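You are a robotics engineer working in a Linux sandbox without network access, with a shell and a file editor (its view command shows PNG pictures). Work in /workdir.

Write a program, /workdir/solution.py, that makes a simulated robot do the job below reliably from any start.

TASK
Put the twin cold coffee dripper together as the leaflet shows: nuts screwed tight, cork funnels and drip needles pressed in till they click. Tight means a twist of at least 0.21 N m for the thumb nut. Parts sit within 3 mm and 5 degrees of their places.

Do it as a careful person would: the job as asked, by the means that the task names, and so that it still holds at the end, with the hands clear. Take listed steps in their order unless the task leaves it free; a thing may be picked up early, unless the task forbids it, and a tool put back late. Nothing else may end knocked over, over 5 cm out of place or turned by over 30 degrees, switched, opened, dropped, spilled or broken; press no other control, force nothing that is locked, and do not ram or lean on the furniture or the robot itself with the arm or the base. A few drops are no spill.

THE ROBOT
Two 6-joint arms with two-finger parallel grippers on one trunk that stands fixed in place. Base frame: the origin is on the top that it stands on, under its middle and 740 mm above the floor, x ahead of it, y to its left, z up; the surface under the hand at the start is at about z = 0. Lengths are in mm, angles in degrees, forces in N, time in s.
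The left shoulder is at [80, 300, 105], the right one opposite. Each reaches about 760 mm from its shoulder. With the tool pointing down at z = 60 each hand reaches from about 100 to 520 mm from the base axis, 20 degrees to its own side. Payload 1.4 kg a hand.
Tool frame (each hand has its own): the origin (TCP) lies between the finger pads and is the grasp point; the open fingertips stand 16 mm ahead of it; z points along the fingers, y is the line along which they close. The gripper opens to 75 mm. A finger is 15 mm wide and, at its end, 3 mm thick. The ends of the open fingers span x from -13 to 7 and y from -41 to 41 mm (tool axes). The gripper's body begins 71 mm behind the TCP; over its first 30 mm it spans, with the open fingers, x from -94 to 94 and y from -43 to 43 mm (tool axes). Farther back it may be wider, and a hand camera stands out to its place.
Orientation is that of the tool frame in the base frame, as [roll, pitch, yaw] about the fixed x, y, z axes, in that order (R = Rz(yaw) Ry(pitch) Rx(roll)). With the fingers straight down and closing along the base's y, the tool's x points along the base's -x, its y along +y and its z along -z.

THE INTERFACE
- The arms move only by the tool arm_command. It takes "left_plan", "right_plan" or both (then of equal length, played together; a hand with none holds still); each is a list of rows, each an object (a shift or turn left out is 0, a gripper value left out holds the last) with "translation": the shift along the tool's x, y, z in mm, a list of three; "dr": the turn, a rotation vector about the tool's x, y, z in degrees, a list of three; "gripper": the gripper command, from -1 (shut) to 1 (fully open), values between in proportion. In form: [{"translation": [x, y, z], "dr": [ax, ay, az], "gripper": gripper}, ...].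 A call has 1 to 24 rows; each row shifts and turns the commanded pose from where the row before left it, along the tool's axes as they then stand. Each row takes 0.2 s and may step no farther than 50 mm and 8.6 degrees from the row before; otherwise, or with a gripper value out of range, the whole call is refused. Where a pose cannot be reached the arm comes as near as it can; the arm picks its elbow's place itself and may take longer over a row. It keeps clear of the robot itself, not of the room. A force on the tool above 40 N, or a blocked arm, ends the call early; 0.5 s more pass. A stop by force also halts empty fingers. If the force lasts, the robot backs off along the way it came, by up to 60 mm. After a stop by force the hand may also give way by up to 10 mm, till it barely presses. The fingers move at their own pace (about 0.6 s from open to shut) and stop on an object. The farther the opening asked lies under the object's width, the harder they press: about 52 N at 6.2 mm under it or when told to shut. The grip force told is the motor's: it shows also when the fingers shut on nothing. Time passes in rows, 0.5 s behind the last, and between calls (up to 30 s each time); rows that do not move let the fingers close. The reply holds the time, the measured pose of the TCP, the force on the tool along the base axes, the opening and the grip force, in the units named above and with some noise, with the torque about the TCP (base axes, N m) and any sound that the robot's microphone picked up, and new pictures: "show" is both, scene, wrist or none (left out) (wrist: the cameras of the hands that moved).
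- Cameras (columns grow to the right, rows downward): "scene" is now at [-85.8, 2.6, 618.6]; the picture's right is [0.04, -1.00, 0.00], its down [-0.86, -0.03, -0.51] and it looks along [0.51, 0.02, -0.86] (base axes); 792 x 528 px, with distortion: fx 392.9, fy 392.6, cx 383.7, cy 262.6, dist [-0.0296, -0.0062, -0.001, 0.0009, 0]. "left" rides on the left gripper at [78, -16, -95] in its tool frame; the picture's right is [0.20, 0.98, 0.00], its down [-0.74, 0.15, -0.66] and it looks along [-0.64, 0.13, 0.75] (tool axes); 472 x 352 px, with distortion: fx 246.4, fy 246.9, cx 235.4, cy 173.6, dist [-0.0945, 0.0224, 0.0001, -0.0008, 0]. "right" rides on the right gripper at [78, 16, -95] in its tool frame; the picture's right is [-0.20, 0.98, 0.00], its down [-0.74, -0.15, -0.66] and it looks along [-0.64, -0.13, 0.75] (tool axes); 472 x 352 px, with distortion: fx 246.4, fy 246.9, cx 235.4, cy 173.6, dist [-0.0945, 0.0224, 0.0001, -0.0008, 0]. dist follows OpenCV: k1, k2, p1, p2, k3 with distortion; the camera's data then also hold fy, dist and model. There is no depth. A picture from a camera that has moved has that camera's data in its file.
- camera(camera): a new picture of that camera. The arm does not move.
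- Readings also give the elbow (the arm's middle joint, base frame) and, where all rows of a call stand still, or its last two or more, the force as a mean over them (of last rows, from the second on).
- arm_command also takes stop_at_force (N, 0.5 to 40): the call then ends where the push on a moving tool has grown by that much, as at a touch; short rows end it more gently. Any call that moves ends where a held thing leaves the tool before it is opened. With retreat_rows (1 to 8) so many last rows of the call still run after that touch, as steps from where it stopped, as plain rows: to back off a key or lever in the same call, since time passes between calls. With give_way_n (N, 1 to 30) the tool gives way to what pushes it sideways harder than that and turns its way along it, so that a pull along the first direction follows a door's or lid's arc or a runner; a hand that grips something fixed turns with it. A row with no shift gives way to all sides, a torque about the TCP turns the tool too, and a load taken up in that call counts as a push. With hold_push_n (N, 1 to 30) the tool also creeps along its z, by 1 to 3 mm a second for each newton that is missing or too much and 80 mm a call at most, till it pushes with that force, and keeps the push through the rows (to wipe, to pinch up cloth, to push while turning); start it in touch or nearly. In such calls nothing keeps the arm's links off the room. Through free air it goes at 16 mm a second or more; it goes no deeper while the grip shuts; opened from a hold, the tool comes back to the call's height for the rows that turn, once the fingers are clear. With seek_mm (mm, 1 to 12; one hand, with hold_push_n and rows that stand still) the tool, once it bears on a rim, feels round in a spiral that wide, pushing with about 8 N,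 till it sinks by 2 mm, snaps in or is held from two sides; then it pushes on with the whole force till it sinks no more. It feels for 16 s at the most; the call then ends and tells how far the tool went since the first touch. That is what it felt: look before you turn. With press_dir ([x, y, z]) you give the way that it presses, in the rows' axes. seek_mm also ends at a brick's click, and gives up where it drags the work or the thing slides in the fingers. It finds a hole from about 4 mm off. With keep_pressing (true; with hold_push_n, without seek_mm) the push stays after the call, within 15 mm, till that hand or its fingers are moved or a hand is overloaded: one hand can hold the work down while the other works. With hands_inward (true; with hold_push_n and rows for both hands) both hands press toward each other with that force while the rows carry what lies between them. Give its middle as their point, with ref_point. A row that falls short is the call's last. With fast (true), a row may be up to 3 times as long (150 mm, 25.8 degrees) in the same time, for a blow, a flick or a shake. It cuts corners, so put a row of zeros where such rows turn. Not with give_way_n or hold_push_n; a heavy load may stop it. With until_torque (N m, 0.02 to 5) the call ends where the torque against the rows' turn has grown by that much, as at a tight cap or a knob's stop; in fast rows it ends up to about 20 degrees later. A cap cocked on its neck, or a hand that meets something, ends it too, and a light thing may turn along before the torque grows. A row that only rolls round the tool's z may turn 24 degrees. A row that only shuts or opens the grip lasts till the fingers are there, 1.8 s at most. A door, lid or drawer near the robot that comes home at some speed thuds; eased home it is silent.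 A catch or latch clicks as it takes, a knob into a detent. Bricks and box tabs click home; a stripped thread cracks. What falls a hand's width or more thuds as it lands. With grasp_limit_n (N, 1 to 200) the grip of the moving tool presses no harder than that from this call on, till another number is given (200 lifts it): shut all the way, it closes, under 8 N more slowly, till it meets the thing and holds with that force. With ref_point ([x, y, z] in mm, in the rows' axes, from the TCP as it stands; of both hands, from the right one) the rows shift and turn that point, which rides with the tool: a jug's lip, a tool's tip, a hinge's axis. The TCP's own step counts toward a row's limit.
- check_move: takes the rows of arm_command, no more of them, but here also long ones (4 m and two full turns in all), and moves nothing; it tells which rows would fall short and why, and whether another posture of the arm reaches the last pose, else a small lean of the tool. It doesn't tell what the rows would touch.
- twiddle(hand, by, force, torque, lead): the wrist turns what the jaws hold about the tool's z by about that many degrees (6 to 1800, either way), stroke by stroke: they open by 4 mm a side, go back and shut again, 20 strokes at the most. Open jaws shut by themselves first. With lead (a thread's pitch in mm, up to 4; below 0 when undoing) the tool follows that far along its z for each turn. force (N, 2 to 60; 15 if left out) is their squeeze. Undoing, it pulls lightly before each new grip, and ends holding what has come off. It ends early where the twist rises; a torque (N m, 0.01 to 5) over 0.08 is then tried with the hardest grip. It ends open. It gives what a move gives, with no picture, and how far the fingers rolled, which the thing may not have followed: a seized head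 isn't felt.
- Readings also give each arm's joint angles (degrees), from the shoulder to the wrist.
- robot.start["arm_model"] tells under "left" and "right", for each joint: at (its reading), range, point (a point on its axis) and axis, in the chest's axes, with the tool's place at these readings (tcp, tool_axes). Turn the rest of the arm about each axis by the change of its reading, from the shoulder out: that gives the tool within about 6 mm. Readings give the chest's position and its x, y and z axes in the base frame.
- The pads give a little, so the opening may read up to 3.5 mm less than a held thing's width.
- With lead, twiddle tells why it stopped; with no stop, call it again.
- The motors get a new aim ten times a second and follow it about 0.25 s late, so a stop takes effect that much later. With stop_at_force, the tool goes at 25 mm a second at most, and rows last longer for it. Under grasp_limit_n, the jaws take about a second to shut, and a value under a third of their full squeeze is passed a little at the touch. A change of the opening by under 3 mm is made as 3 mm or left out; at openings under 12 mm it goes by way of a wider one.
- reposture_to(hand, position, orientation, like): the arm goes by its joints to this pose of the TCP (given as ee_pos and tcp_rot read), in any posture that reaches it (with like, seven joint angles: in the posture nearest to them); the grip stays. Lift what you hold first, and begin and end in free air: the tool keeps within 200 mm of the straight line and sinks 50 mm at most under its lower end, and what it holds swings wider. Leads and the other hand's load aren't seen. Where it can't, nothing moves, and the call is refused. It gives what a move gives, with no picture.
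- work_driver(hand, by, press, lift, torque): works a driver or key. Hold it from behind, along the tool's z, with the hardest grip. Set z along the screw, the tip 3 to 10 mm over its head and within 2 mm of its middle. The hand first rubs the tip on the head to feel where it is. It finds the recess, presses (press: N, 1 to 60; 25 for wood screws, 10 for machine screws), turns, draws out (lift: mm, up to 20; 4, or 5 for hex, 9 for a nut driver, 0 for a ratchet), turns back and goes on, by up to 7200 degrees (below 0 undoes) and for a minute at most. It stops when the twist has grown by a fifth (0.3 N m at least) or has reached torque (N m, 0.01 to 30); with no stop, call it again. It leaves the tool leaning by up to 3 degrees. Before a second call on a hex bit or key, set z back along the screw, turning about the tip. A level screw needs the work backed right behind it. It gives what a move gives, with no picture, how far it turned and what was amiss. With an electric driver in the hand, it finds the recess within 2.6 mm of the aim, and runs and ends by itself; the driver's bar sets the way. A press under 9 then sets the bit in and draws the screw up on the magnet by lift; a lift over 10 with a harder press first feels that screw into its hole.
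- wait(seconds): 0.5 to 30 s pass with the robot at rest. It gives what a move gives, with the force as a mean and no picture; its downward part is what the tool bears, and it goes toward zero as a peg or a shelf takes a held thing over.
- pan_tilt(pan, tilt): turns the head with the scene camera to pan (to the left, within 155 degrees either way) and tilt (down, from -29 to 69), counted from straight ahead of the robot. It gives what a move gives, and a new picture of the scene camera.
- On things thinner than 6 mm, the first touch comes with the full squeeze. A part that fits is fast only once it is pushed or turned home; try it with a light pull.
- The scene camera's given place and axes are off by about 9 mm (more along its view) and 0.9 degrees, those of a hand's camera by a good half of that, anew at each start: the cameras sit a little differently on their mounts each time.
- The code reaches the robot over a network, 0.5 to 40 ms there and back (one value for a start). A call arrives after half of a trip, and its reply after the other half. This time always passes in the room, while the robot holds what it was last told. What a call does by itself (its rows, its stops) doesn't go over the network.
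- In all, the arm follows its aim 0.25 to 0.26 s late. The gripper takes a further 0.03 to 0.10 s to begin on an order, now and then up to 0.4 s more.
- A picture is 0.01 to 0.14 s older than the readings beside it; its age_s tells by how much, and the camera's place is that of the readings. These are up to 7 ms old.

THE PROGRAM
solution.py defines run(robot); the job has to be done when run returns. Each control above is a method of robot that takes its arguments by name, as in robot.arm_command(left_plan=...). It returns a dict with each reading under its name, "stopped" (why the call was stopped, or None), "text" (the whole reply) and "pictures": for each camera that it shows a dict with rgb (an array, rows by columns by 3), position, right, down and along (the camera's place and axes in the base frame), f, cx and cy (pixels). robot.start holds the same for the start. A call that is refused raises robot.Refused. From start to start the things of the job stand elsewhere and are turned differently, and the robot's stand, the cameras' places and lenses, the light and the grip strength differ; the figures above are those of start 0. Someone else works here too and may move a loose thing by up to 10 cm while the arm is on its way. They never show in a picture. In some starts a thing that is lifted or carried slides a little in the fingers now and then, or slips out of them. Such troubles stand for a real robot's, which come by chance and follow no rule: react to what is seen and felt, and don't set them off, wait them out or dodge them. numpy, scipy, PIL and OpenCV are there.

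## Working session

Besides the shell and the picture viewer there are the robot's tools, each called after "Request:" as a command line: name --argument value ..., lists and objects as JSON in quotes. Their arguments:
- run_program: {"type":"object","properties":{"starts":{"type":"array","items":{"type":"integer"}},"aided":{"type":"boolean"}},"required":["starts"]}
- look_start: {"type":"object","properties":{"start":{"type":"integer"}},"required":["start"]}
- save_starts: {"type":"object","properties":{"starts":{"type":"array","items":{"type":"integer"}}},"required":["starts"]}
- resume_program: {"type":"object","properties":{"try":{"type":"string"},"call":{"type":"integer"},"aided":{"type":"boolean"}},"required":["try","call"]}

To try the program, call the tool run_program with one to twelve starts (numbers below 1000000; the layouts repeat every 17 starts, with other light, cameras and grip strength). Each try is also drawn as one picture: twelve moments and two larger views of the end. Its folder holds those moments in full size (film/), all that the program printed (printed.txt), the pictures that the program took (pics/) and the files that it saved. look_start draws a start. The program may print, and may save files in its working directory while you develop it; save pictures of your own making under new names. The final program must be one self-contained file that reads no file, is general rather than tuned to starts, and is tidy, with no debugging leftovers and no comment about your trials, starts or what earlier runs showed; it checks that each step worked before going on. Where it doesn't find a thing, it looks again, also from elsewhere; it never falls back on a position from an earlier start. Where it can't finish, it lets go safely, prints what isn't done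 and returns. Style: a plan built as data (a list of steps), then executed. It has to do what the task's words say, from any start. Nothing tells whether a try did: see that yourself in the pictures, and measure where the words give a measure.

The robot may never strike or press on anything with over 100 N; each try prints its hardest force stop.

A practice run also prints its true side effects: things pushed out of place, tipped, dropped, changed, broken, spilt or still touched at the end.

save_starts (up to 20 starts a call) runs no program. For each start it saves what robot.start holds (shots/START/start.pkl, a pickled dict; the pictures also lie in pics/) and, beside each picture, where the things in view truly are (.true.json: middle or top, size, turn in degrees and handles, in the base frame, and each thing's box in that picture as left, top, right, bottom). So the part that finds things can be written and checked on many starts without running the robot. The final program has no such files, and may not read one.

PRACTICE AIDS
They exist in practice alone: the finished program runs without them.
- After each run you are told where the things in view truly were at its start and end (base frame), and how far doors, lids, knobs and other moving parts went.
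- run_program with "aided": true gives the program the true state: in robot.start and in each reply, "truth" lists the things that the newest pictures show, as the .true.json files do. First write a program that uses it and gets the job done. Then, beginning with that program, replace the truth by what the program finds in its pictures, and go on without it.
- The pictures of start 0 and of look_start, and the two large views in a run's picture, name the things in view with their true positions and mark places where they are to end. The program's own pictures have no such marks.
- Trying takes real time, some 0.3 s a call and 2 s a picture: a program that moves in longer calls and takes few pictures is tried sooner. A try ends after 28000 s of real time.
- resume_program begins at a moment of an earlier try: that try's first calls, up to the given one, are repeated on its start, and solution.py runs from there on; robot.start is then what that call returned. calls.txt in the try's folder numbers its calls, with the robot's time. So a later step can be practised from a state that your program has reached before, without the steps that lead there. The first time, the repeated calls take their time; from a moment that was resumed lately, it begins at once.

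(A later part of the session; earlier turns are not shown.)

```bash
cd /workdir; ls -la . src dev | head -100; wc -l src/*.py
```

```text
.:
total 92
drwxr-xr-x  8 agent agent  4096 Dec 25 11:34 .
drwxr-xr-x 22 root  root   4096 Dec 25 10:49 ..
drwxr-xr-x  2 agent agent  4096 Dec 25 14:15 dev
drwxr-xr-x  2 agent agent  4096 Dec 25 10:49 pics
drwxr-xr-x 53 agent agent  4096 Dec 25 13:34 runs
drwxr-xr-x 19 agent agent  4096 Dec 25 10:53 shots
-rw-r--r--  1 agent agent 50225 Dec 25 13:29 solution.py
drwxr-xr-x  2 agent agent  4096 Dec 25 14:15 src
drwxr-xr-x  3 agent agent  4096 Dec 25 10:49 start0

dev:
total 772
drwxr-xr-x 2 agent agent   4096 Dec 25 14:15 .
drwxr-xr-x 8 agent agent   4096 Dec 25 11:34 ..
-rw-r--r-- 1 agent agent   7732 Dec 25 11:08 ba.py
-rw-r--r-- 1 agent agent    938 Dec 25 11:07 ba1.py
-rw-r--r-- 1 agent agent   1219 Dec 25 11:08 ba2.py
-rw-r--r-- 1 agent agent   1939 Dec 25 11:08 ba3.py
-rw-r--r-- 1 agent agent   1912 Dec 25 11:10 ba4.py
-rw-r--r-- 1 agent agent   1962 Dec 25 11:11 ba5.py
-rw-r--r-- 1 agent agent    329 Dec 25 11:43 build.py
-rw-r--r-- 1 agent agent    713 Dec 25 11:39 cal0.pkl
-rw-r--r-- 1 agent agent    777 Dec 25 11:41 cal0b.pkl
-rw-r--r-- 1 agent agent    811 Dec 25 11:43 cal0c.pkl
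-rw-r--r-- 1 agent agent   1673 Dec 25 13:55 data.py
-rw-r--r-- 1 agent agent   1344 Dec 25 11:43 e1.py
-rw-r--r-- 1 agent agent   1292 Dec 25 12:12 e2.py
-rw-r--r-- 1 agent agent   1416 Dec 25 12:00 e3.py
-rw-r--r-- 1 agent agent   1386 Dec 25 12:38 e4.py
-rw-r--r-- 1 agent agent   1394 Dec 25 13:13 e5.py
-rw-r--r-- 1 agent agent   1245 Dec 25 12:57 e6.py
-rw-r--r-- 1 agent agent    550 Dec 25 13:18 e7.py
-rw-r--r-- 1 agent agent   2370 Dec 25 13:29 e8.py
-rw-r--r-- 1 agent agent  10336 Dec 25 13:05 exp_lib.py
-rw-r--r-- 1 agent agent   4464 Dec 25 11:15 fing.py
-rw-r--r-- 1 agent agent   1891 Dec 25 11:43 harness.py
-rw-r--r-- 1 agent agent   1482 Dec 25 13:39 headcal.pkl
-rw-r--r-- 1 agent agent  15839 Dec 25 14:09 hints0.pkl
-rw-r--r-- 1 agent agent  17187 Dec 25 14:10 hints1.pkl
-rw-r--r-- 1 agent agent  15048 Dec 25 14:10 hints10.pkl
-rw-r--r-- 1 agent agent  17324 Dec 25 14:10 hints11.pkl
-rw-r--r-- 1 agent agent  14968 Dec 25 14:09 hints12.pkl
-rw-r--r-- 1 agent agent  14439 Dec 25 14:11 hints13.pkl
-rw-r--r-- 1 agent agent  13900 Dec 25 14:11 hints14.pkl
-rw-r--r-- 1 agent agent  16656 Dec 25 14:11 hints15.pkl
-rw-r--r-- 1 agent agent  16354 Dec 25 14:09 hints16.pkl
-rw-r--r-- 1 agent agent  14964 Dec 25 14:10 hints2.pkl
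-rw-r--r-- 1 agent agent  13162 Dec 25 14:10 hints3.pkl
-rw-r--r-- 1 agent agent  14673 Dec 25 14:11 hints4.pkl
-rw-r--r-- 1 agent agent  15812 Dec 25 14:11 hints5.pkl
-rw-r--r-- 1 agent agent  14439 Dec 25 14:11 hints6.pkl
-rw-r--r-- 1 agent agent  11842 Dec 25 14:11 hints7.pkl
-rw-r--r-- 1 agent agent  16912 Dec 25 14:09 hints8.pkl
-rw-r--r-- 1 agent agent  12446 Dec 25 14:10 hints9.pkl
-rw-r--r-- 1 agent agent   1546 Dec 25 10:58 ik.py
-rw-r--r-- 1 agent agent   1378 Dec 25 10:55 kin.py
-rw-r--r-- 1 agent agent    217 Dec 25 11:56 last.sh
-rw-r--r-- 1 agent agent   1182 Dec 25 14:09 lib.py
-rw-r--r-- 1 agent agent    607 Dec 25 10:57 mont.py
-rw-r--r-- 1 agent agent    925 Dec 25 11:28 plot.py
-rw-r--r-- 1 agent agent   1183 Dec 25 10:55 probe_base.py
-rw-r--r-- 1 agent agent   4258 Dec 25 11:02 probe_lib.py
-rw-r--r-- 1 agent agent 176024 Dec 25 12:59 selfhit.pkl
-rw-r--r-- 1 agent agent   4620 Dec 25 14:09 surv0.pkl
-rw-r--r-- 1 agent agent   4456 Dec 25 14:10 surv1.pkl
-rw-r--r-- 1 agent agent   4620 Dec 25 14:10 surv10.pkl
-rw-r--r-- 1 agent agent   4620 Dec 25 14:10 surv11.pkl
-rw-r--r-- 1 agent agent   4456 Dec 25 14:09 surv12.pkl
-rw-r--r-- 1 agent agent   4456 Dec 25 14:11 surv13.pkl
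-rw-r--r-- 1 agent agent   4456 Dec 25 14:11 surv14.pkl
-rw-r--r-- 1 agent agent   4456 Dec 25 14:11 surv15.pkl
-rw-r--r-- 1 agent agent   4456 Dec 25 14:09 surv16.pkl
-rw-r--r-- 1 agent agent   4456 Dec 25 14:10 surv2.pkl
-rw-r--r-- 1 agent agent   4288 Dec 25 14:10 surv3.pkl
-rw-r--r-- 1 agent agent   4620 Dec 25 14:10 surv4.pkl
-rw-r--r-- 1 agent agent   4128 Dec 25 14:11 surv5.pkl
-rw-r--r-- 1 agent agent   4292 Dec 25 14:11 surv6.pkl
-rw-r--r-- 1 agent agent   4128 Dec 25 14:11 surv7.pkl
-rw-r--r-- 1 agent agent   4456 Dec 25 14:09 surv8.pkl
-rw-r--r-- 1 agent agent   4124 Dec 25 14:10 surv9.pkl
-rw-r--r-- 1 agent agent   2092 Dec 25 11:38 t1.py
-rw-r--r-- 1 agent agent   2501 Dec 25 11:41 t2.py
-rw-r--r-- 1 agent agent   1638 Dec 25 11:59 t3.py
-rw-r--r-- 1 agent agent   2287 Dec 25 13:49 t4.py
-rw-r--r-- 1 agent agent   2300 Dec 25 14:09 t5.py
-rw-r--r-- 1 agent agent   1896 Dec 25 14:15 t6.py
-rw-r--r-- 1 agent agent   2162 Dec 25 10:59 vis.py

src:
total 92
drwxr-xr-x 2 agent agent  4096 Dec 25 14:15 .
drwxr-xr-x 8 agent agent  4096 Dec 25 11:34 ..
-rw-r--r-- 1 agent agent  5598 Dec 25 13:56 a_geometry.py
-rw-r--r-- 1 agent agent  7376 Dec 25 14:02 b_shapes.py
-rw-r--r-- 1 agent agent 13407 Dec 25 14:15 c_vision.py
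-rw-r--r-- 1 agent agent 17533 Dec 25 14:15 d_arm.py
-rw-r--r-- 1 agent agent  5036 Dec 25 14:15 e_finding.py
  141 src/a_geometry.py
  160 src/b_shapes.py
  243 src/c_vision.py
  348 src/d_arm.py
   96 src/e_finding.py
  226 src/f_survey.py
  130 src/g_grasping.py
   52 src/h_plan.py
 1396 total
```

```bash
cd /workdir; cat src/a_geometry.py src/b_shapes.py
```

```text
from copy import copy
from dataclasses import dataclass, replace

import cv2
import numpy as np
from scipy import ndimage
from scipy.optimize import least_squares
from scipy.spatial.transform import Rotation

# ---------------------------------------------------------------------------
# Poses: 4 x 4 matrices, lengths in mm, angles in degrees
# ---------------------------------------------------------------------------
X, Y, Z = 0, 1, 2
UP = np.array([0.0, 0.0, 1.0])
norm = np.linalg.norm
inv = np.linalg.inv


def turn(axis, angle):
    """Rotation about a coordinate axis; an array of angles gives a stack of poses."""
    angle = np.radians(angle)
    pose = np.zeros(np.shape(angle) + (4, 4))
    i, j = (axis + 1) % 3, (axis + 2) % 3
    pose[..., axis, axis] = pose[..., 3, 3] = 1
    pose[..., i, i] = pose[..., j, j] = np.cos(angle)
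    pose[..., j, i] = np.sin(angle)
    pose[..., i, j] = -np.sin(angle)
    return pose


def shift(x=0.0, y=0.0, z=0.0):
    pose = np.eye(4)
    pose[:3, 3] = x, y, z
    return pose


def nudge(step, about=(0.0, 0.0, 0.0)):
    """Motion made of a shift (step[:3]) and a rotation vector (step[3:]) about a point."""
    pose = np.eye(4)
    pose[:3, :3] = cv2.Rodrigues(np.radians(np.asarray(step[3:], float)))[0]
    pose[:3, 3] = step[:3] + (about - pose[:3, :3] @ about)
    return pose


def rotation_vector(pose):
    return Rotation.from_matrix(pose[..., :3, :3]).as_rotvec(degrees=True)


def difference(goal, pose, about):
    """The step for nudge() that takes pose to goal."""
    motion = goal @ inv(pose)
    return np.r_[apply(motion, about) - about, rotation_vector(motion)]


def apply(pose, points):
    return np.asarray(points, float) @ pose[:3, :3].T + pose[:3, 3]


def blend(start, end, share):
    return nudge(share * difference(end, start, start[:3, 3]), start[:3, 3]) @ start


def standing(x, y, z=0.0, yaw=0.0):
    return shift(x, y, z) @ turn(Z, yaw)


def yaw_of(pose):
    return float(np.degrees(np.arctan2(pose[1, 0], pose[0, 0])))


def heading_of(tool):
    return float(np.degrees(np.arctan2(-tool[0, 1], tool[1, 1])))


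def tilt_of(pose):
    return float(np.degrees(np.arccos(np.clip(pose[2, 2], -1, 1))))


def wrap(angle, period=360.0):
    return (angle + period / 2) % period - period / 2


def tool_pose(point, heading, lean):
    """Fingers pointing down, leaning towards the heading, and closing level across it."""
    return shift(*point) @ turn(Z, heading) @ turn(Y, 180.0 - lean)


# ---------------------------------------------------------------------------
# Arm kinematics, in terms of what the motors read
# ---------------------------------------------------------------------------
SIDES = {"left": 1, "right": -1}
JOINT_RANGE = np.array([[-148, 148], [-88, 118], [2, 175], [-88, 88], [-88, 88], [-118, 118]], float)
JOINT_STIFFNESS = np.radians([80e3, 80e3, 80e3, 10e3, 10e3, 10e3])  # N mm per degree
JOINT_AXES = (Z, Y, Y, Y, X, Z)
LINKS = [shift(60, 0, 0), shift(20, 0, 105.1), shift(0, 0, 264), shift(-60, 0, 245), shift(0, 0, 74), shift()]
WRIST_TO_TCP = shift(44, 0, 166.3)
ARM_SPACING = 300.0


def link_poses(joints, side):
    """Poses of the six links and of the tool; joints may be a stack."""
    pose, poses = shift(y=side * ARM_SPACING), []
    for k, (link, axis) in enumerate(zip(LINKS, JOINT_AXES)):
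        pose = pose @ link @ turn(axis, joints[..., k])
        poses.append(pose)
    return poses + [pose @ WRIST_TO_TCP]


def inverse_kinematics(tool, side):
    """Joint angles for a tool pose or a stack of them; NaN where the arm is too short."""
    wrist = (tool @ inv(WRIST_TO_TCP))[..., :3, 3] - [LINKS[0][0, 3], side * ARM_SPACING, 0]
    waist = np.degrees(np.arctan2(wrist[..., 1], wrist[..., 0]))
    rest = turn(Z, -waist) @ tool
    pitch = np.arctan2(rest[..., 0, 2], rest[..., 2, 2]) % (2 * np.pi)
    out = np.hypot(wrist[..., 0], wrist[..., 1]) - LINKS[1][0, 3] - LINKS[4][2, 3] * np.sin(pitch)
    high = wrist[..., 2] - LINKS[1][2, 3] - LINKS[4][2, 3] * np.cos(pitch)
    upper, fore = LINKS[2][2, 3], norm(LINKS[3][:3, 3])
    cosine = (out ** 2 + high ** 2 - upper ** 2 - fore ** 2) / (2 * upper * fore)
    bend = np.arccos(np.where(np.abs(cosine) <= 1, cosine, np.nan))
    shoulder = np.arctan2(out, high) - np.arctan2(fore * np.sin(bend), upper + fore * np.cos(bend))
    elbow = bend - np.arctan2(LINKS[3][0, 3], LINKS[3][2, 3])
    swing = -np.arcsin(np.clip(rest[..., 1, 2], -1, 1))
    roll = np.arctan2(rest[..., 1, 0], rest[..., 1, 1])
    return np.degrees(np.stack([np.radians(waist), shoulder, elbow, pitch - shoulder - elbow, swing, roll], -1))


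def joint_margin(joints):
    """Degrees left to the nearest joint limit; below zero where there is no solution or the wrist is over the arm's foot."""
    margin = np.minimum(joints - JOINT_RANGE[:, 0], JOINT_RANGE[:, 1] - joints).min(-1)
    upper, fore, hand = np.moveaxis(np.radians(np.cumsum(joints[..., 1:4], -1)), -1, 0)
    wrist_out = 20 + 264 * np.sin(upper) + 245 * np.sin(fore) - 60 * np.cos(fore) + 74 * np.sin(hand)
    return np.nan_to_num(np.minimum(margin, (wrist_out - 45) / 3), nan=-99.0)


def weight_torques(joints):
    """Rough torques (N m) that the arm's own weight puts on its joints."""
    upper, fore, hand = np.moveaxis(np.radians(np.cumsum(joints[..., 1:4], -1)), -1, 0)
    swing = np.radians(joints[..., 4])
    wrist = (0.95 + 0.49 * np.cos(swing)) * np.sin(hand)
    elbow = wrist + 4.66 * np.sin(fore) - 1.39 * np.cos(fore)
    return np.stack([0 * wrist, elbow + 8.16 * np.sin(upper), elbow, wrist, 0.49 * np.sin(swing) * np.cos(hand), 0 * wrist], -1)


# ---------------------------------------------------------------------------
# The shapes of the kit, each in its own frame with z = 0 at its foot
# ---------------------------------------------------------------------------
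@dataclass(frozen=True)
class Round:
    """An upright cylinder or tube; a ring where bottom and top are equal."""
    radius: float
    bottom: float
    top: float
    bore: float = 0.0
    y: float = 0.0

    def lines(self, eye, spacing):
        thin = self.bore and self.radius - self.bore < spacing  # the rim shows as one edge
        lines = []
        for radius, z in {(self.radius, self.bottom), (0 if thin else self.radius, self.top), (self.bore, self.top)}:
            if radius:
                a = np.linspace(0, 2 * np.pi, max(10, int(2 * np.pi * radius / spacing)), endpoint=False)
                lines.append(np.c_[radius * np.cos(a), self.y + radius * np.sin(a), 0 * a + z, -np.sin(a), np.cos(a), 0 * a])
        towards = np.arctan2(eye[1] - self.y, eye[0])
        half = np.arccos(min(1.0, self.radius / max(1e-6, np.hypot(eye[0], eye[1] - self.y))))
        for a in (towards - half, towards + half):
            x, y = self.radius * np.cos(a), self.y + self.radius * np.sin(a)
            lines.append(segment((x, y, self.bottom), (x, y, self.top), spacing))
        return lines

    def crossing(self, start, way, inset):
        """Where along start + t * way a ray is within the outline seen from above."""
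        flat = start[:, :2] - [0, self.y]
        a, b = (way[:, :2] ** 2).sum(1), (flat * way[:, :2]).sum(1)
        root = np.sqrt(np.maximum(b * b - a * ((flat ** 2).sum(1) - (self.radius - inset) ** 2), 0))
        return (-b - root) / a, (-b + root) / a

    def side_distance(self, points):
        radial = np.hypot(points[..., 0], points[..., 1] - self.y)
        return np.maximum(radial - self.radius, self.bore - radial) if self.bore else radial - self.radius


@dataclass(frozen=True)
class Block:
    """A box given by its half lengths; a rectangle where bottom and top are equal."""
    half_x: float
    half_y: float
    bottom: float
    top: float
    y: float = 0.0

    def lines(self, eye, spacing):
        corners = [(i * self.half_x, self.y + j * self.half_y) for i, j in ((1, 1), (-1, 1), (-1, -1), (1, -1))]
        lines = []
        for a, b in zip(corners, corners[1:] + corners[:1]):
            lines += [segment((*a, z), (*b, z), spacing) for z in {self.bottom, self.top}]
            lines.append(segment((*a, self.bottom), (*a, self.top), spacing))
        return lines

    def crossing(self, start, way, inset):
        flat, half = start[:, :2] - [0, self.y], np.array([self.half_x, self.half_y]) - inset
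        a, b = (-half - flat) / way[:, :2], (half - flat) / way[:, :2]
        return np.minimum(a, b).max(1), np.maximum(a, b).min(1)

    def side_distance(self, points):
        return corner_distance(np.abs(points[..., 0]) - self.half_x, np.abs(points[..., 1] - self.y) - self.half_y)


def segment(start, end, spacing):
    """Points along a straight edge, each followed by the edge's direction."""
    start, way = np.asarray(start, float), np.subtract(end, start)
    count = int(norm(way) / spacing)
    points = start + way * ((np.arange(count) + 0.5) / max(count, 1))[:, None]
    return np.c_[points, np.tile(way / max(norm(way), 1e-9), (count, 1))]


def corner_distance(a, b):
    return np.hypot(np.maximum(a, 0), np.maximum(b, 0)) + np.minimum(np.maximum(a, b), 0)


def both(shape):
    return [shape, replace(shape, y=-shape.y)]


class Shape:
    """Solids, and marks that only show as edges; surface points outline it for keeping clear."""

    def __init__(self, solids, marks=(), clear=False):
        self.solids, self.marks, self.clear = solids, marks, clear
        self.height = max(solid.top for solid in solids)
        eyes = [np.array([x, y, 0.0]) for x, y in ((1e4, 0), (0, 1e4))]
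        points = np.vstack([line[:, :3] for solid in solids for eye in eyes for line in solid.lines(eye, 12)])
        self.surface = points[np.unique(np.round(points / 8), axis=0, return_index=True)[1]]
        self.round = all(isinstance(solid, Round) for solid in solids)
        self.extent = norm(points, axis=1).max() + 12


STATION, POST = 50.0, 115.0  # distances of a flask and of a leg from the middle of the base
SHAPES = {
    "base": Shape([Block(55, 145, 0, 24)], both(Round(28.5, 24, 24, y=STATION)) + both(Block(28.5, 8.5, 24, 24, y=POST))),
    "leg rack": Shape([Block(37, 75, 0, 18)]),
    "needle rack": Shape([Block(15, 45, 0, 24)]),
    "shelf rest": Shape([Block(34, 112, 0, 12)]),
    "flask": Shape([Round(27, 0, 72)], clear=True),
    "cork": Shape([Round(28, 7.6, 16), Round(24, 0, 7.6)]),
    "leg": Shape([Block(28, 8, 0, 118), Round(3, 118, 144)]),
    "shelf": Shape([Block(29, 132, 0, 10)], both(Round(20, 10, 10, y=STATION)) + both(Round(4, 10, 10, y=POST))),
    "nut": Shape([Round(13, 0, 16)], [Round(3.1, 16, 16)]),
    "cup": Shape([Round(27, 18, 68, 24), Round(17, 0, 18)]),
    "filter": Shape([Round(23, 0, 3), Round(2, 3, 46), Round(6, 46, 60)]),
    "tank": Shape([Round(28, 7, 95), Round(22.5, 0, 7)], clear=True),
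    "needle": Shape([Round(6, 68, 88), Round(3, 0, 68), Round(8, 16, 19)]),
    "lid": Shape([Round(28, 7.5, 16, 8), Round(24, 0, 7.5, 8)]),
}


@dataclass(eq=False)
class Thing:
    kind: str
    pose: np.ndarray
    shape: Shape = None
    loose: bool = True

    def __post_init__(self):
        self.shape = self.shape or SHAPES[self.kind]

    @property
    def foot(self):
        return self.pose[:3, 3]

    def edges(self, eye, spacing):
        """Points on the edges that show from the eye, and the directions of the edges there."""
        local_eye = apply(inv(self.pose), eye)
        lines = np.vstack([line for piece in [*self.shape.solids, *self.shape.marks] for line in piece.lines(local_eye, spacing)])
        points, directions = apply(self.pose, lines[:, :3]), lines[:, 3:] @ self.pose[:3, :3].T
        shown = ~self.hides(points, eye)
        return points[shown], directions[shown]

    def near_sight(self, points, eye):
        """A quick test of whether the thing could stand between the eye and any of the points."""
        way = points - eye
        share = np.clip(way @ (self.foot - eye) / (way * way).sum(1), 0, 1)
        return norm(eye + way * share[:, None] - self.foot, axis=1).min() < self.shape.extent

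    def hides(self, points, eye, inset=0.3):
        start = apply(inv(self.pose), points)
        way = apply(inv(self.pose), eye) - start
        way[np.abs(way) < 1e-9] = 1e-9
        hidden = np.zeros(len(points), bool)
        for solid in self.shape.solids:
            a, b = (solid.bottom + inset - start[:, 2]) / way[:, 2], (solid.top - inset - start[:, 2]) / way[:, 2]
            enter, leave = solid.crossing(start, way, inset)
            hidden |= np.maximum(np.maximum(np.minimum(a, b), enter), 0) < np.minimum(np.minimum(np.maximum(a, b), leave), 1)
        return hidden

    def near(self, points, reach):
        return np.abs(points - self.foot).max(-1) < self.shape.extent + reach

    def distance(self, points):
        local = apply(inv(self.pose), points)
        height = local[..., 2]
        return np.min([corner_distance(s.side_distance(local), np.maximum(s.bottom - height, height - s.top)) for s in self.shape.solids], 0)
```

```bash
cd /workdir; cat src/c_vision.py
```

```text
# ---------------------------------------------------------------------------
# Pictures, and fitting the edges of known shapes to them
# ---------------------------------------------------------------------------
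class View:
    """One picture with the pose of the camera that took it, and what carried that camera."""

    def __init__(self, picture, carrier=None):
        self.rgb, self.carrier = picture["rgb"], carrier
        self.pose = shift(*picture["position"])
        self.pose[:3, :3] = Rotation.from_matrix(np.c_[picture["right"], picture["down"], picture["along"]]).as_matrix()
        self.reading = self.pose  # what the carrier needs to tell where its camera was
        self.focal = np.array([picture["f"], picture.get("fy", picture["f"])])
        self.centre = np.array([picture["cx"], picture["cy"]])
        self.distortion = np.asarray(picture.get("dist", np.zeros(5)), float)
        self.masked = np.zeros(self.rgb.shape[:2], np.uint8)
        self.take_edges(cv2.GaussianBlur(self.levels(), (0, 0), 0.6))

    def levels(self):
        """The picture on a scale where the grain is about the same in light and shade."""
        return 20 * np.sqrt(self.rgb.astype(np.float32) + 8)

    def take_edges(self, image):
        self.gradient = gx, gy = [cv2.Sobel(image, -1, dx, 1 - dx) / 8 for dx in (1, 0)]
        doubled = np.dstack([(gx * gx - gy * gy).mean(2), (2 * gx * gy).mean(2)])
        self.grain = doubled / (norm(doubled, axis=2, keepdims=True) + 4)  # edge directions, by twice their angle

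    def suited_to(self, kind):
        """This view, or for the glass flask one whose edges are mostly those of its green tint."""
        if kind != "flask":
            return self
        levels, view = self.levels(), copy(self)
        green = cv2.GaussianBlur(levels @ np.float32([-0.5, 1, -0.5]), (0, 0), 1.0)
        green = cv2.GaussianBlur(np.clip(green - np.median(green), -4, 7), (0, 0), 1.2)
        view.take_edges(np.dstack([8 * green, cv2.GaussianBlur(levels.mean(2), (0, 0), 0.6) / 2]))
        return view

    @property
    def eye(self):
        return self.pose[:3, 3]

    def to_pixels(self, local):
        flat = local[..., :2] / np.maximum(local[..., 2:], 1e-3)
        x, y = flat[..., 0], flat[..., 1]
        r2 = np.minimum(x * x + y * y, 3)
        k1, k2, p1, p2 = self.distortion[:4]
        gain = 1 + r2 * (k1 + r2 * k2)
        bent = [x * gain + 2 * p1 * x * y + p2 * (r2 + 2 * x * x), y * gain + p1 * (r2 + 2 * y * y) + 2 * p2 * x * y]
        return np.stack(bent, -1) * self.focal + self.centre

    def project(self, points):
        return self.to_pixels(apply(inv(self.pose), points))

    def on_level(self, pixels, z):
        """Where the rays through the pixels meet a level plane; NaN where they do not."""
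        matrix = np.array([[self.focal[0], 0, self.centre[0]], [0, self.focal[1], self.centre[1]], [0, 0, 1]])
        flat = cv2.undistortPoints(np.asarray(pixels, float).reshape(-1, 1, 2), matrix, self.distortion)[:, 0]
        rays = np.c_[flat, np.ones(len(flat))] @ self.pose[:3, :3].T
        return self.eye + rays * ((z - self.eye[2]) / np.where(rays[:, 2] < -0.1, rays[:, 2], np.nan))[:, None]

    def pixel_grid(self, step):
        rows, columns = self.masked.shape
        return np.stack(np.meshgrid(np.arange(4, columns - 4, step), np.arange(4, rows - 4, step)), -1).reshape(-1, 2)

    def colours(self, things):
        """Lightness, red over green and green over blue as logarithms, counted from the table's own colour."""
        red, green, blue = cv2.split(np.log(cv2.GaussianBlur(self.rgb.astype(np.float32), (0, 0), 0.8) + 6))
        colours = np.dstack([(red + green + blue) / 3, red - green, green - blue])
        spots = self.on_level(self.pixel_grid(12), 0)
        spots = spots[on_table(spots)]
        spots = spots[self.unhidden(spots, things)]
        seen = sample(colours, self.project(spots)) if len(spots) > 20 else colours[::12, ::12].reshape(-1, 3)
        greyest = seen[np.argsort(norm(seen[:, 1:], axis=1))[:int(0.7 * len(seen))]]
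        return colours - np.median(seen[norm(seen[:, 1:] - np.median(greyest[:, 1:], 0), axis=1) < 0.08], 0)

    def shows(self, points):
        """Which points fall within the picture and not on a masked part of it."""
        local = apply(inv(self.pose), points)
        pixels = self.to_pixels(local)
        size = np.array(self.rgb.shape[1::-1])
        inside = (local[..., 2] > 20) & ((pixels > 3) & (pixels < size - 4)).all(-1)
        index = np.clip(np.round(pixels), 0, size - 1).astype(int)
        return inside & (self.masked[index[..., 1], index[..., 0]] == 0)

    def unhidden(self, points, things):
        keep = self.shows(points)
        for thing in things:
            if keep.any() and thing.near_sight(points[keep], self.eye):
                keep[keep] = ~thing.hides(points[keep], self.eye)
        return keep

    def mask_balls(self, balls):
        local = apply(inv(self.pose), balls[:, :3])
        around = np.array([[np.cos(a), np.sin(a), 0] for a in np.arange(0, 2 * np.pi, 0.5)])
        for centre, radius in zip(local, balls[:, 3]):
            if centre[2] > radius + 20:
                facing = Rotation.align_vectors(centre[None], UP[None])[0].apply(around)
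                self.mask_hull(apply(self.pose, centre + radius * facing), 1)

    def mask_hull(self, points, margin):
        hull = cv2.convexHull(np.clip(self.project(points), -2e4, 2e4).round().astype(np.int32))
        cv2.fillConvexPoly(self.masked, hull, 1)
        cv2.polylines(self.masked, [hull], True, 1, 2 * margin + 1)

    def normals(self, points, directions):
        along = self.project(points + 0.2 * directions) - self.project(points)
        return along[..., ::-1] * [1, -1] / np.maximum(norm(along, axis=-1, keepdims=True), 1e-9)

    def contrast(self, pixels, normals):
        """Strength of the edge across the normals, less what runs the other way."""
        gx, gy = (sample(image, pixels) for image in self.gradient)
        nx, ny = normals[..., :1], normals[..., 1:]
        across, along = (np.sqrt((g * g).mean(-1)) for g in (gx * nx + gy * ny, gx * ny - gy * nx))
        return across - 0.5 * along

    def visible_edges(self, thing, others, pixel_spacing=3.0):
        spacing = np.clip(pixel_spacing * norm(thing.foot - self.eye) / self.focal[0], 1.0, 12.0)
        points, directions = thing.edges(self.eye, spacing)
        keep = self.unhidden(points, [other for other in others if other is not thing])
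        return points[keep], directions[keep]

    def nearest_edges(self, points, normals, reach):
        """Offsets in pixels from the points to the nearest strong edges, and their strengths."""
        steps = np.arange(-reach - 0.5, reach + 0.6, 0.5)
        profile = self.contrast(self.project(points)[:, None] + normals[:, None] * steps[:, None], normals[:, None])
        peaks = (profile[:, 1:-1] >= profile[:, :-2]) & (profile[:, 1:-1] > profile[:, 2:])
        merit = peaks * np.minimum(profile[:, 1:-1], 12) * np.exp(-((steps[1:-1] / reach) ** 2))
        best, rows = merit.argmax(1) + 1, np.arange(len(points))
        before, top, after = (profile[rows, best + k] for k in (-1, 0, 1))
        offsets = steps[best] + 0.25 * (before - after) / np.minimum(before - 2 * top + after, -1e-6)
        return np.clip(offsets, -reach, reach), np.where(merit.max(1) > 0, top, 0)

    def evidence(self, points, directions, reach):
        """Normal equations for a small motion of the points in the camera's frame."""
        if not len(points):
            return np.zeros((6, 6)), np.zeros(6)
        normals = self.normals(points, directions)
        offsets, strengths = self.nearest_edges(points, normals, reach)
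        local = apply(inv(self.pose), points)
        pixels = self.to_pixels(local)
        slope = np.stack([((self.to_pixels(local + 0.01 * axis) - pixels) * normals).sum(1) / 0.01 for axis in np.eye(3)], 1)
        jacobian = np.c_[slope, np.radians(np.cross(local, slope))]
        weights = np.clip(strengths - FAINT_EDGE, 0, 3) / 3 / (1 + (offsets / max(0.4, reach / 3)) ** 2)
        return jacobian.T @ (jacobian * weights[:, None]), jacobian.T @ (weights * offsets)

    def agreement(self, thing, others, reach=1.0):
        """Share of the thing's visible edges that the picture bears out, and how many there are."""
        points, directions = self.visible_edges(thing, others)
        if not len(points):
            return 0.0, 0
        offsets, strengths = self.nearest_edges(points, self.normals(points, directions), reach + 1)
        return float(np.mean((np.abs(offsets) < reach) & (strengths > 2 * FAINT_EDGE))), len(points)

    def fit_of(self, points, normals, blur=0):
        """How well each of a stack of point sets lies along the picture's edges."""
        grain = cv2.GaussianBlur(self.grain * (self.masked == 0)[..., None], (0, 0), blur) if blur else self.grain
        doubled = np.c_[normals[:, 0] ** 2 - normals[:, 1] ** 2, 2 * normals[:, 0] * normals[:, 1]]
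        return (sample(grain, self.project(points)) * doubled).sum(-1).mean(-1)

    def bears_out(self, thing, others):
        """From 0 to 1, how well a thing's edges match those of the picture in place and direction."""
        points, directions = self.visible_edges(thing, others)
        if not len(points):
            return 0.0
        return max(0.0, self.fit_of(points, self.normals(points, directions))) * np.sqrt(self.agreement(thing, others)[0])

    def best_step(self, points, directions, frame, spread):
        """Search, from blurred to sharp, for the nudge() in a frame that puts edge points on edges."""
        random = np.random.default_rng(0)
        normals, local = self.normals(points, directions), apply(inv(frame), points)
        count = min(2500, 12 ** np.count_nonzero(spread))
        steps = random.normal(size=(count, 6)) * spread
        for blur in (5, 4, 3, 2, 1.5, 1):
            turns = frame[:3, :3] @ Rotation.from_rotvec(steps[:, 3:], degrees=True).as_matrix()
            moved = local @ turns.transpose(0, 2, 1) + apply(frame, steps[:, :3])[:, None]
            best = steps[np.argsort(-self.fit_of(moved, normals, blur))[:10 + count // 100]]
            scatter = random.normal(size=(count // 4 + 30, len(best))) @ (best - best.mean(0)) * 0.6 / np.sqrt(len(best))
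            jitter = random.normal(size=scatter.shape) * spread * 0.02 * blur
            steps = np.vstack([best, best[random.integers(len(best), size=len(scatter))] + scatter + jitter])
        return best[0]


FAINT_EDGE = 0.7


def on_table(points):
    """Which points are over the part of the table that the arms can reach."""
    with np.errstate(invalid="ignore"):
        return (points[..., 0] > 0) & (points[..., 0] < 740) & (np.abs(points[..., 1]) < 820)


def sample(image, pixels):
    flat = np.ascontiguousarray(pixels, np.float32).reshape(-1, 2)
    padded = np.resize(flat, (len(flat) // 1024 + 1, 1024, 2))
    values = cv2.remap(image, padded, None, cv2.INTER_LINEAR, borderMode=cv2.BORDER_REPLICATE)
    return values.reshape(padded.shape[0] * 1024, -1)[:len(flat)].reshape(pixels.shape[:-1] + image.shape[2:])


def adjust(pairs, others, assign, spread, reaches, start=None):
    """Fit parameters so that things lie on their edges in the pictures.

    pairs lists (view, thing); assign(values) sets the poses of both from the parameters,
    whose prior is zero with the given spread. Returns the values and their uncertainty.
    """
    spread = np.asarray(spread, float)
    values = np.zeros(len(spread)) if start is None else np.array(start, float)

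    def relative(trial):
        assign(trial)
        return inv([view.pose for view, thing in pairs]) @ [thing.pose for view, thing in pairs]

    for reach in reaches:
        back = inv(relative(values))
        motions = np.array([relative(values + 1e-3 * unit) @ back for unit in np.eye(len(values))])
        spin = np.degrees(motions[..., [2, 0, 1], [1, 2, 0]] - motions[..., [1, 2, 0], [2, 0, 1]]) / 2
        slopes = np.concatenate([motions[..., :3, 3], spin], -1) / 1e-3
        assign(values)
        matrix, vector = np.diag(spread ** -2), -values * spread ** -2
        for k, (view, thing) in enumerate(pairs):
            information, pull = view.evidence(*view.visible_edges(thing, others), reach)
            matrix += slopes[:, k] @ information @ slopes[:, k].T
            vector += slopes[:, k] @ pull
        values = values + np.linalg.solve(matrix, vector)
    assign(values)
    return values, np.sqrt(np.diag(inv(matrix)))


def align(view, things, others, frame, spread, reaches=(3, 2, 1.5, 1.5), search=False):
    """Move things together onto their edges; the spread is that of shifts and turns in a frame."""
    poses, spread = [thing.pose for thing in things], np.asarray(spread, float)

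    def assign(step):
        for thing, pose in zip(things, poses):
            thing.pose = frame @ nudge(step) @ inv(frame) @ pose

    start = None
    if search:
        points, directions = (np.vstack(part) for part in zip(*[view.visible_edges(thing, others, 5) for thing in things]))
        if len(points):
            stride = len(points) // 350 + 1
            start = view.best_step(points[::stride], directions[::stride], frame, spread)
    return adjust([(view, thing) for thing in things], others, assign, np.maximum(spread, 1e-3), reaches, start)
```

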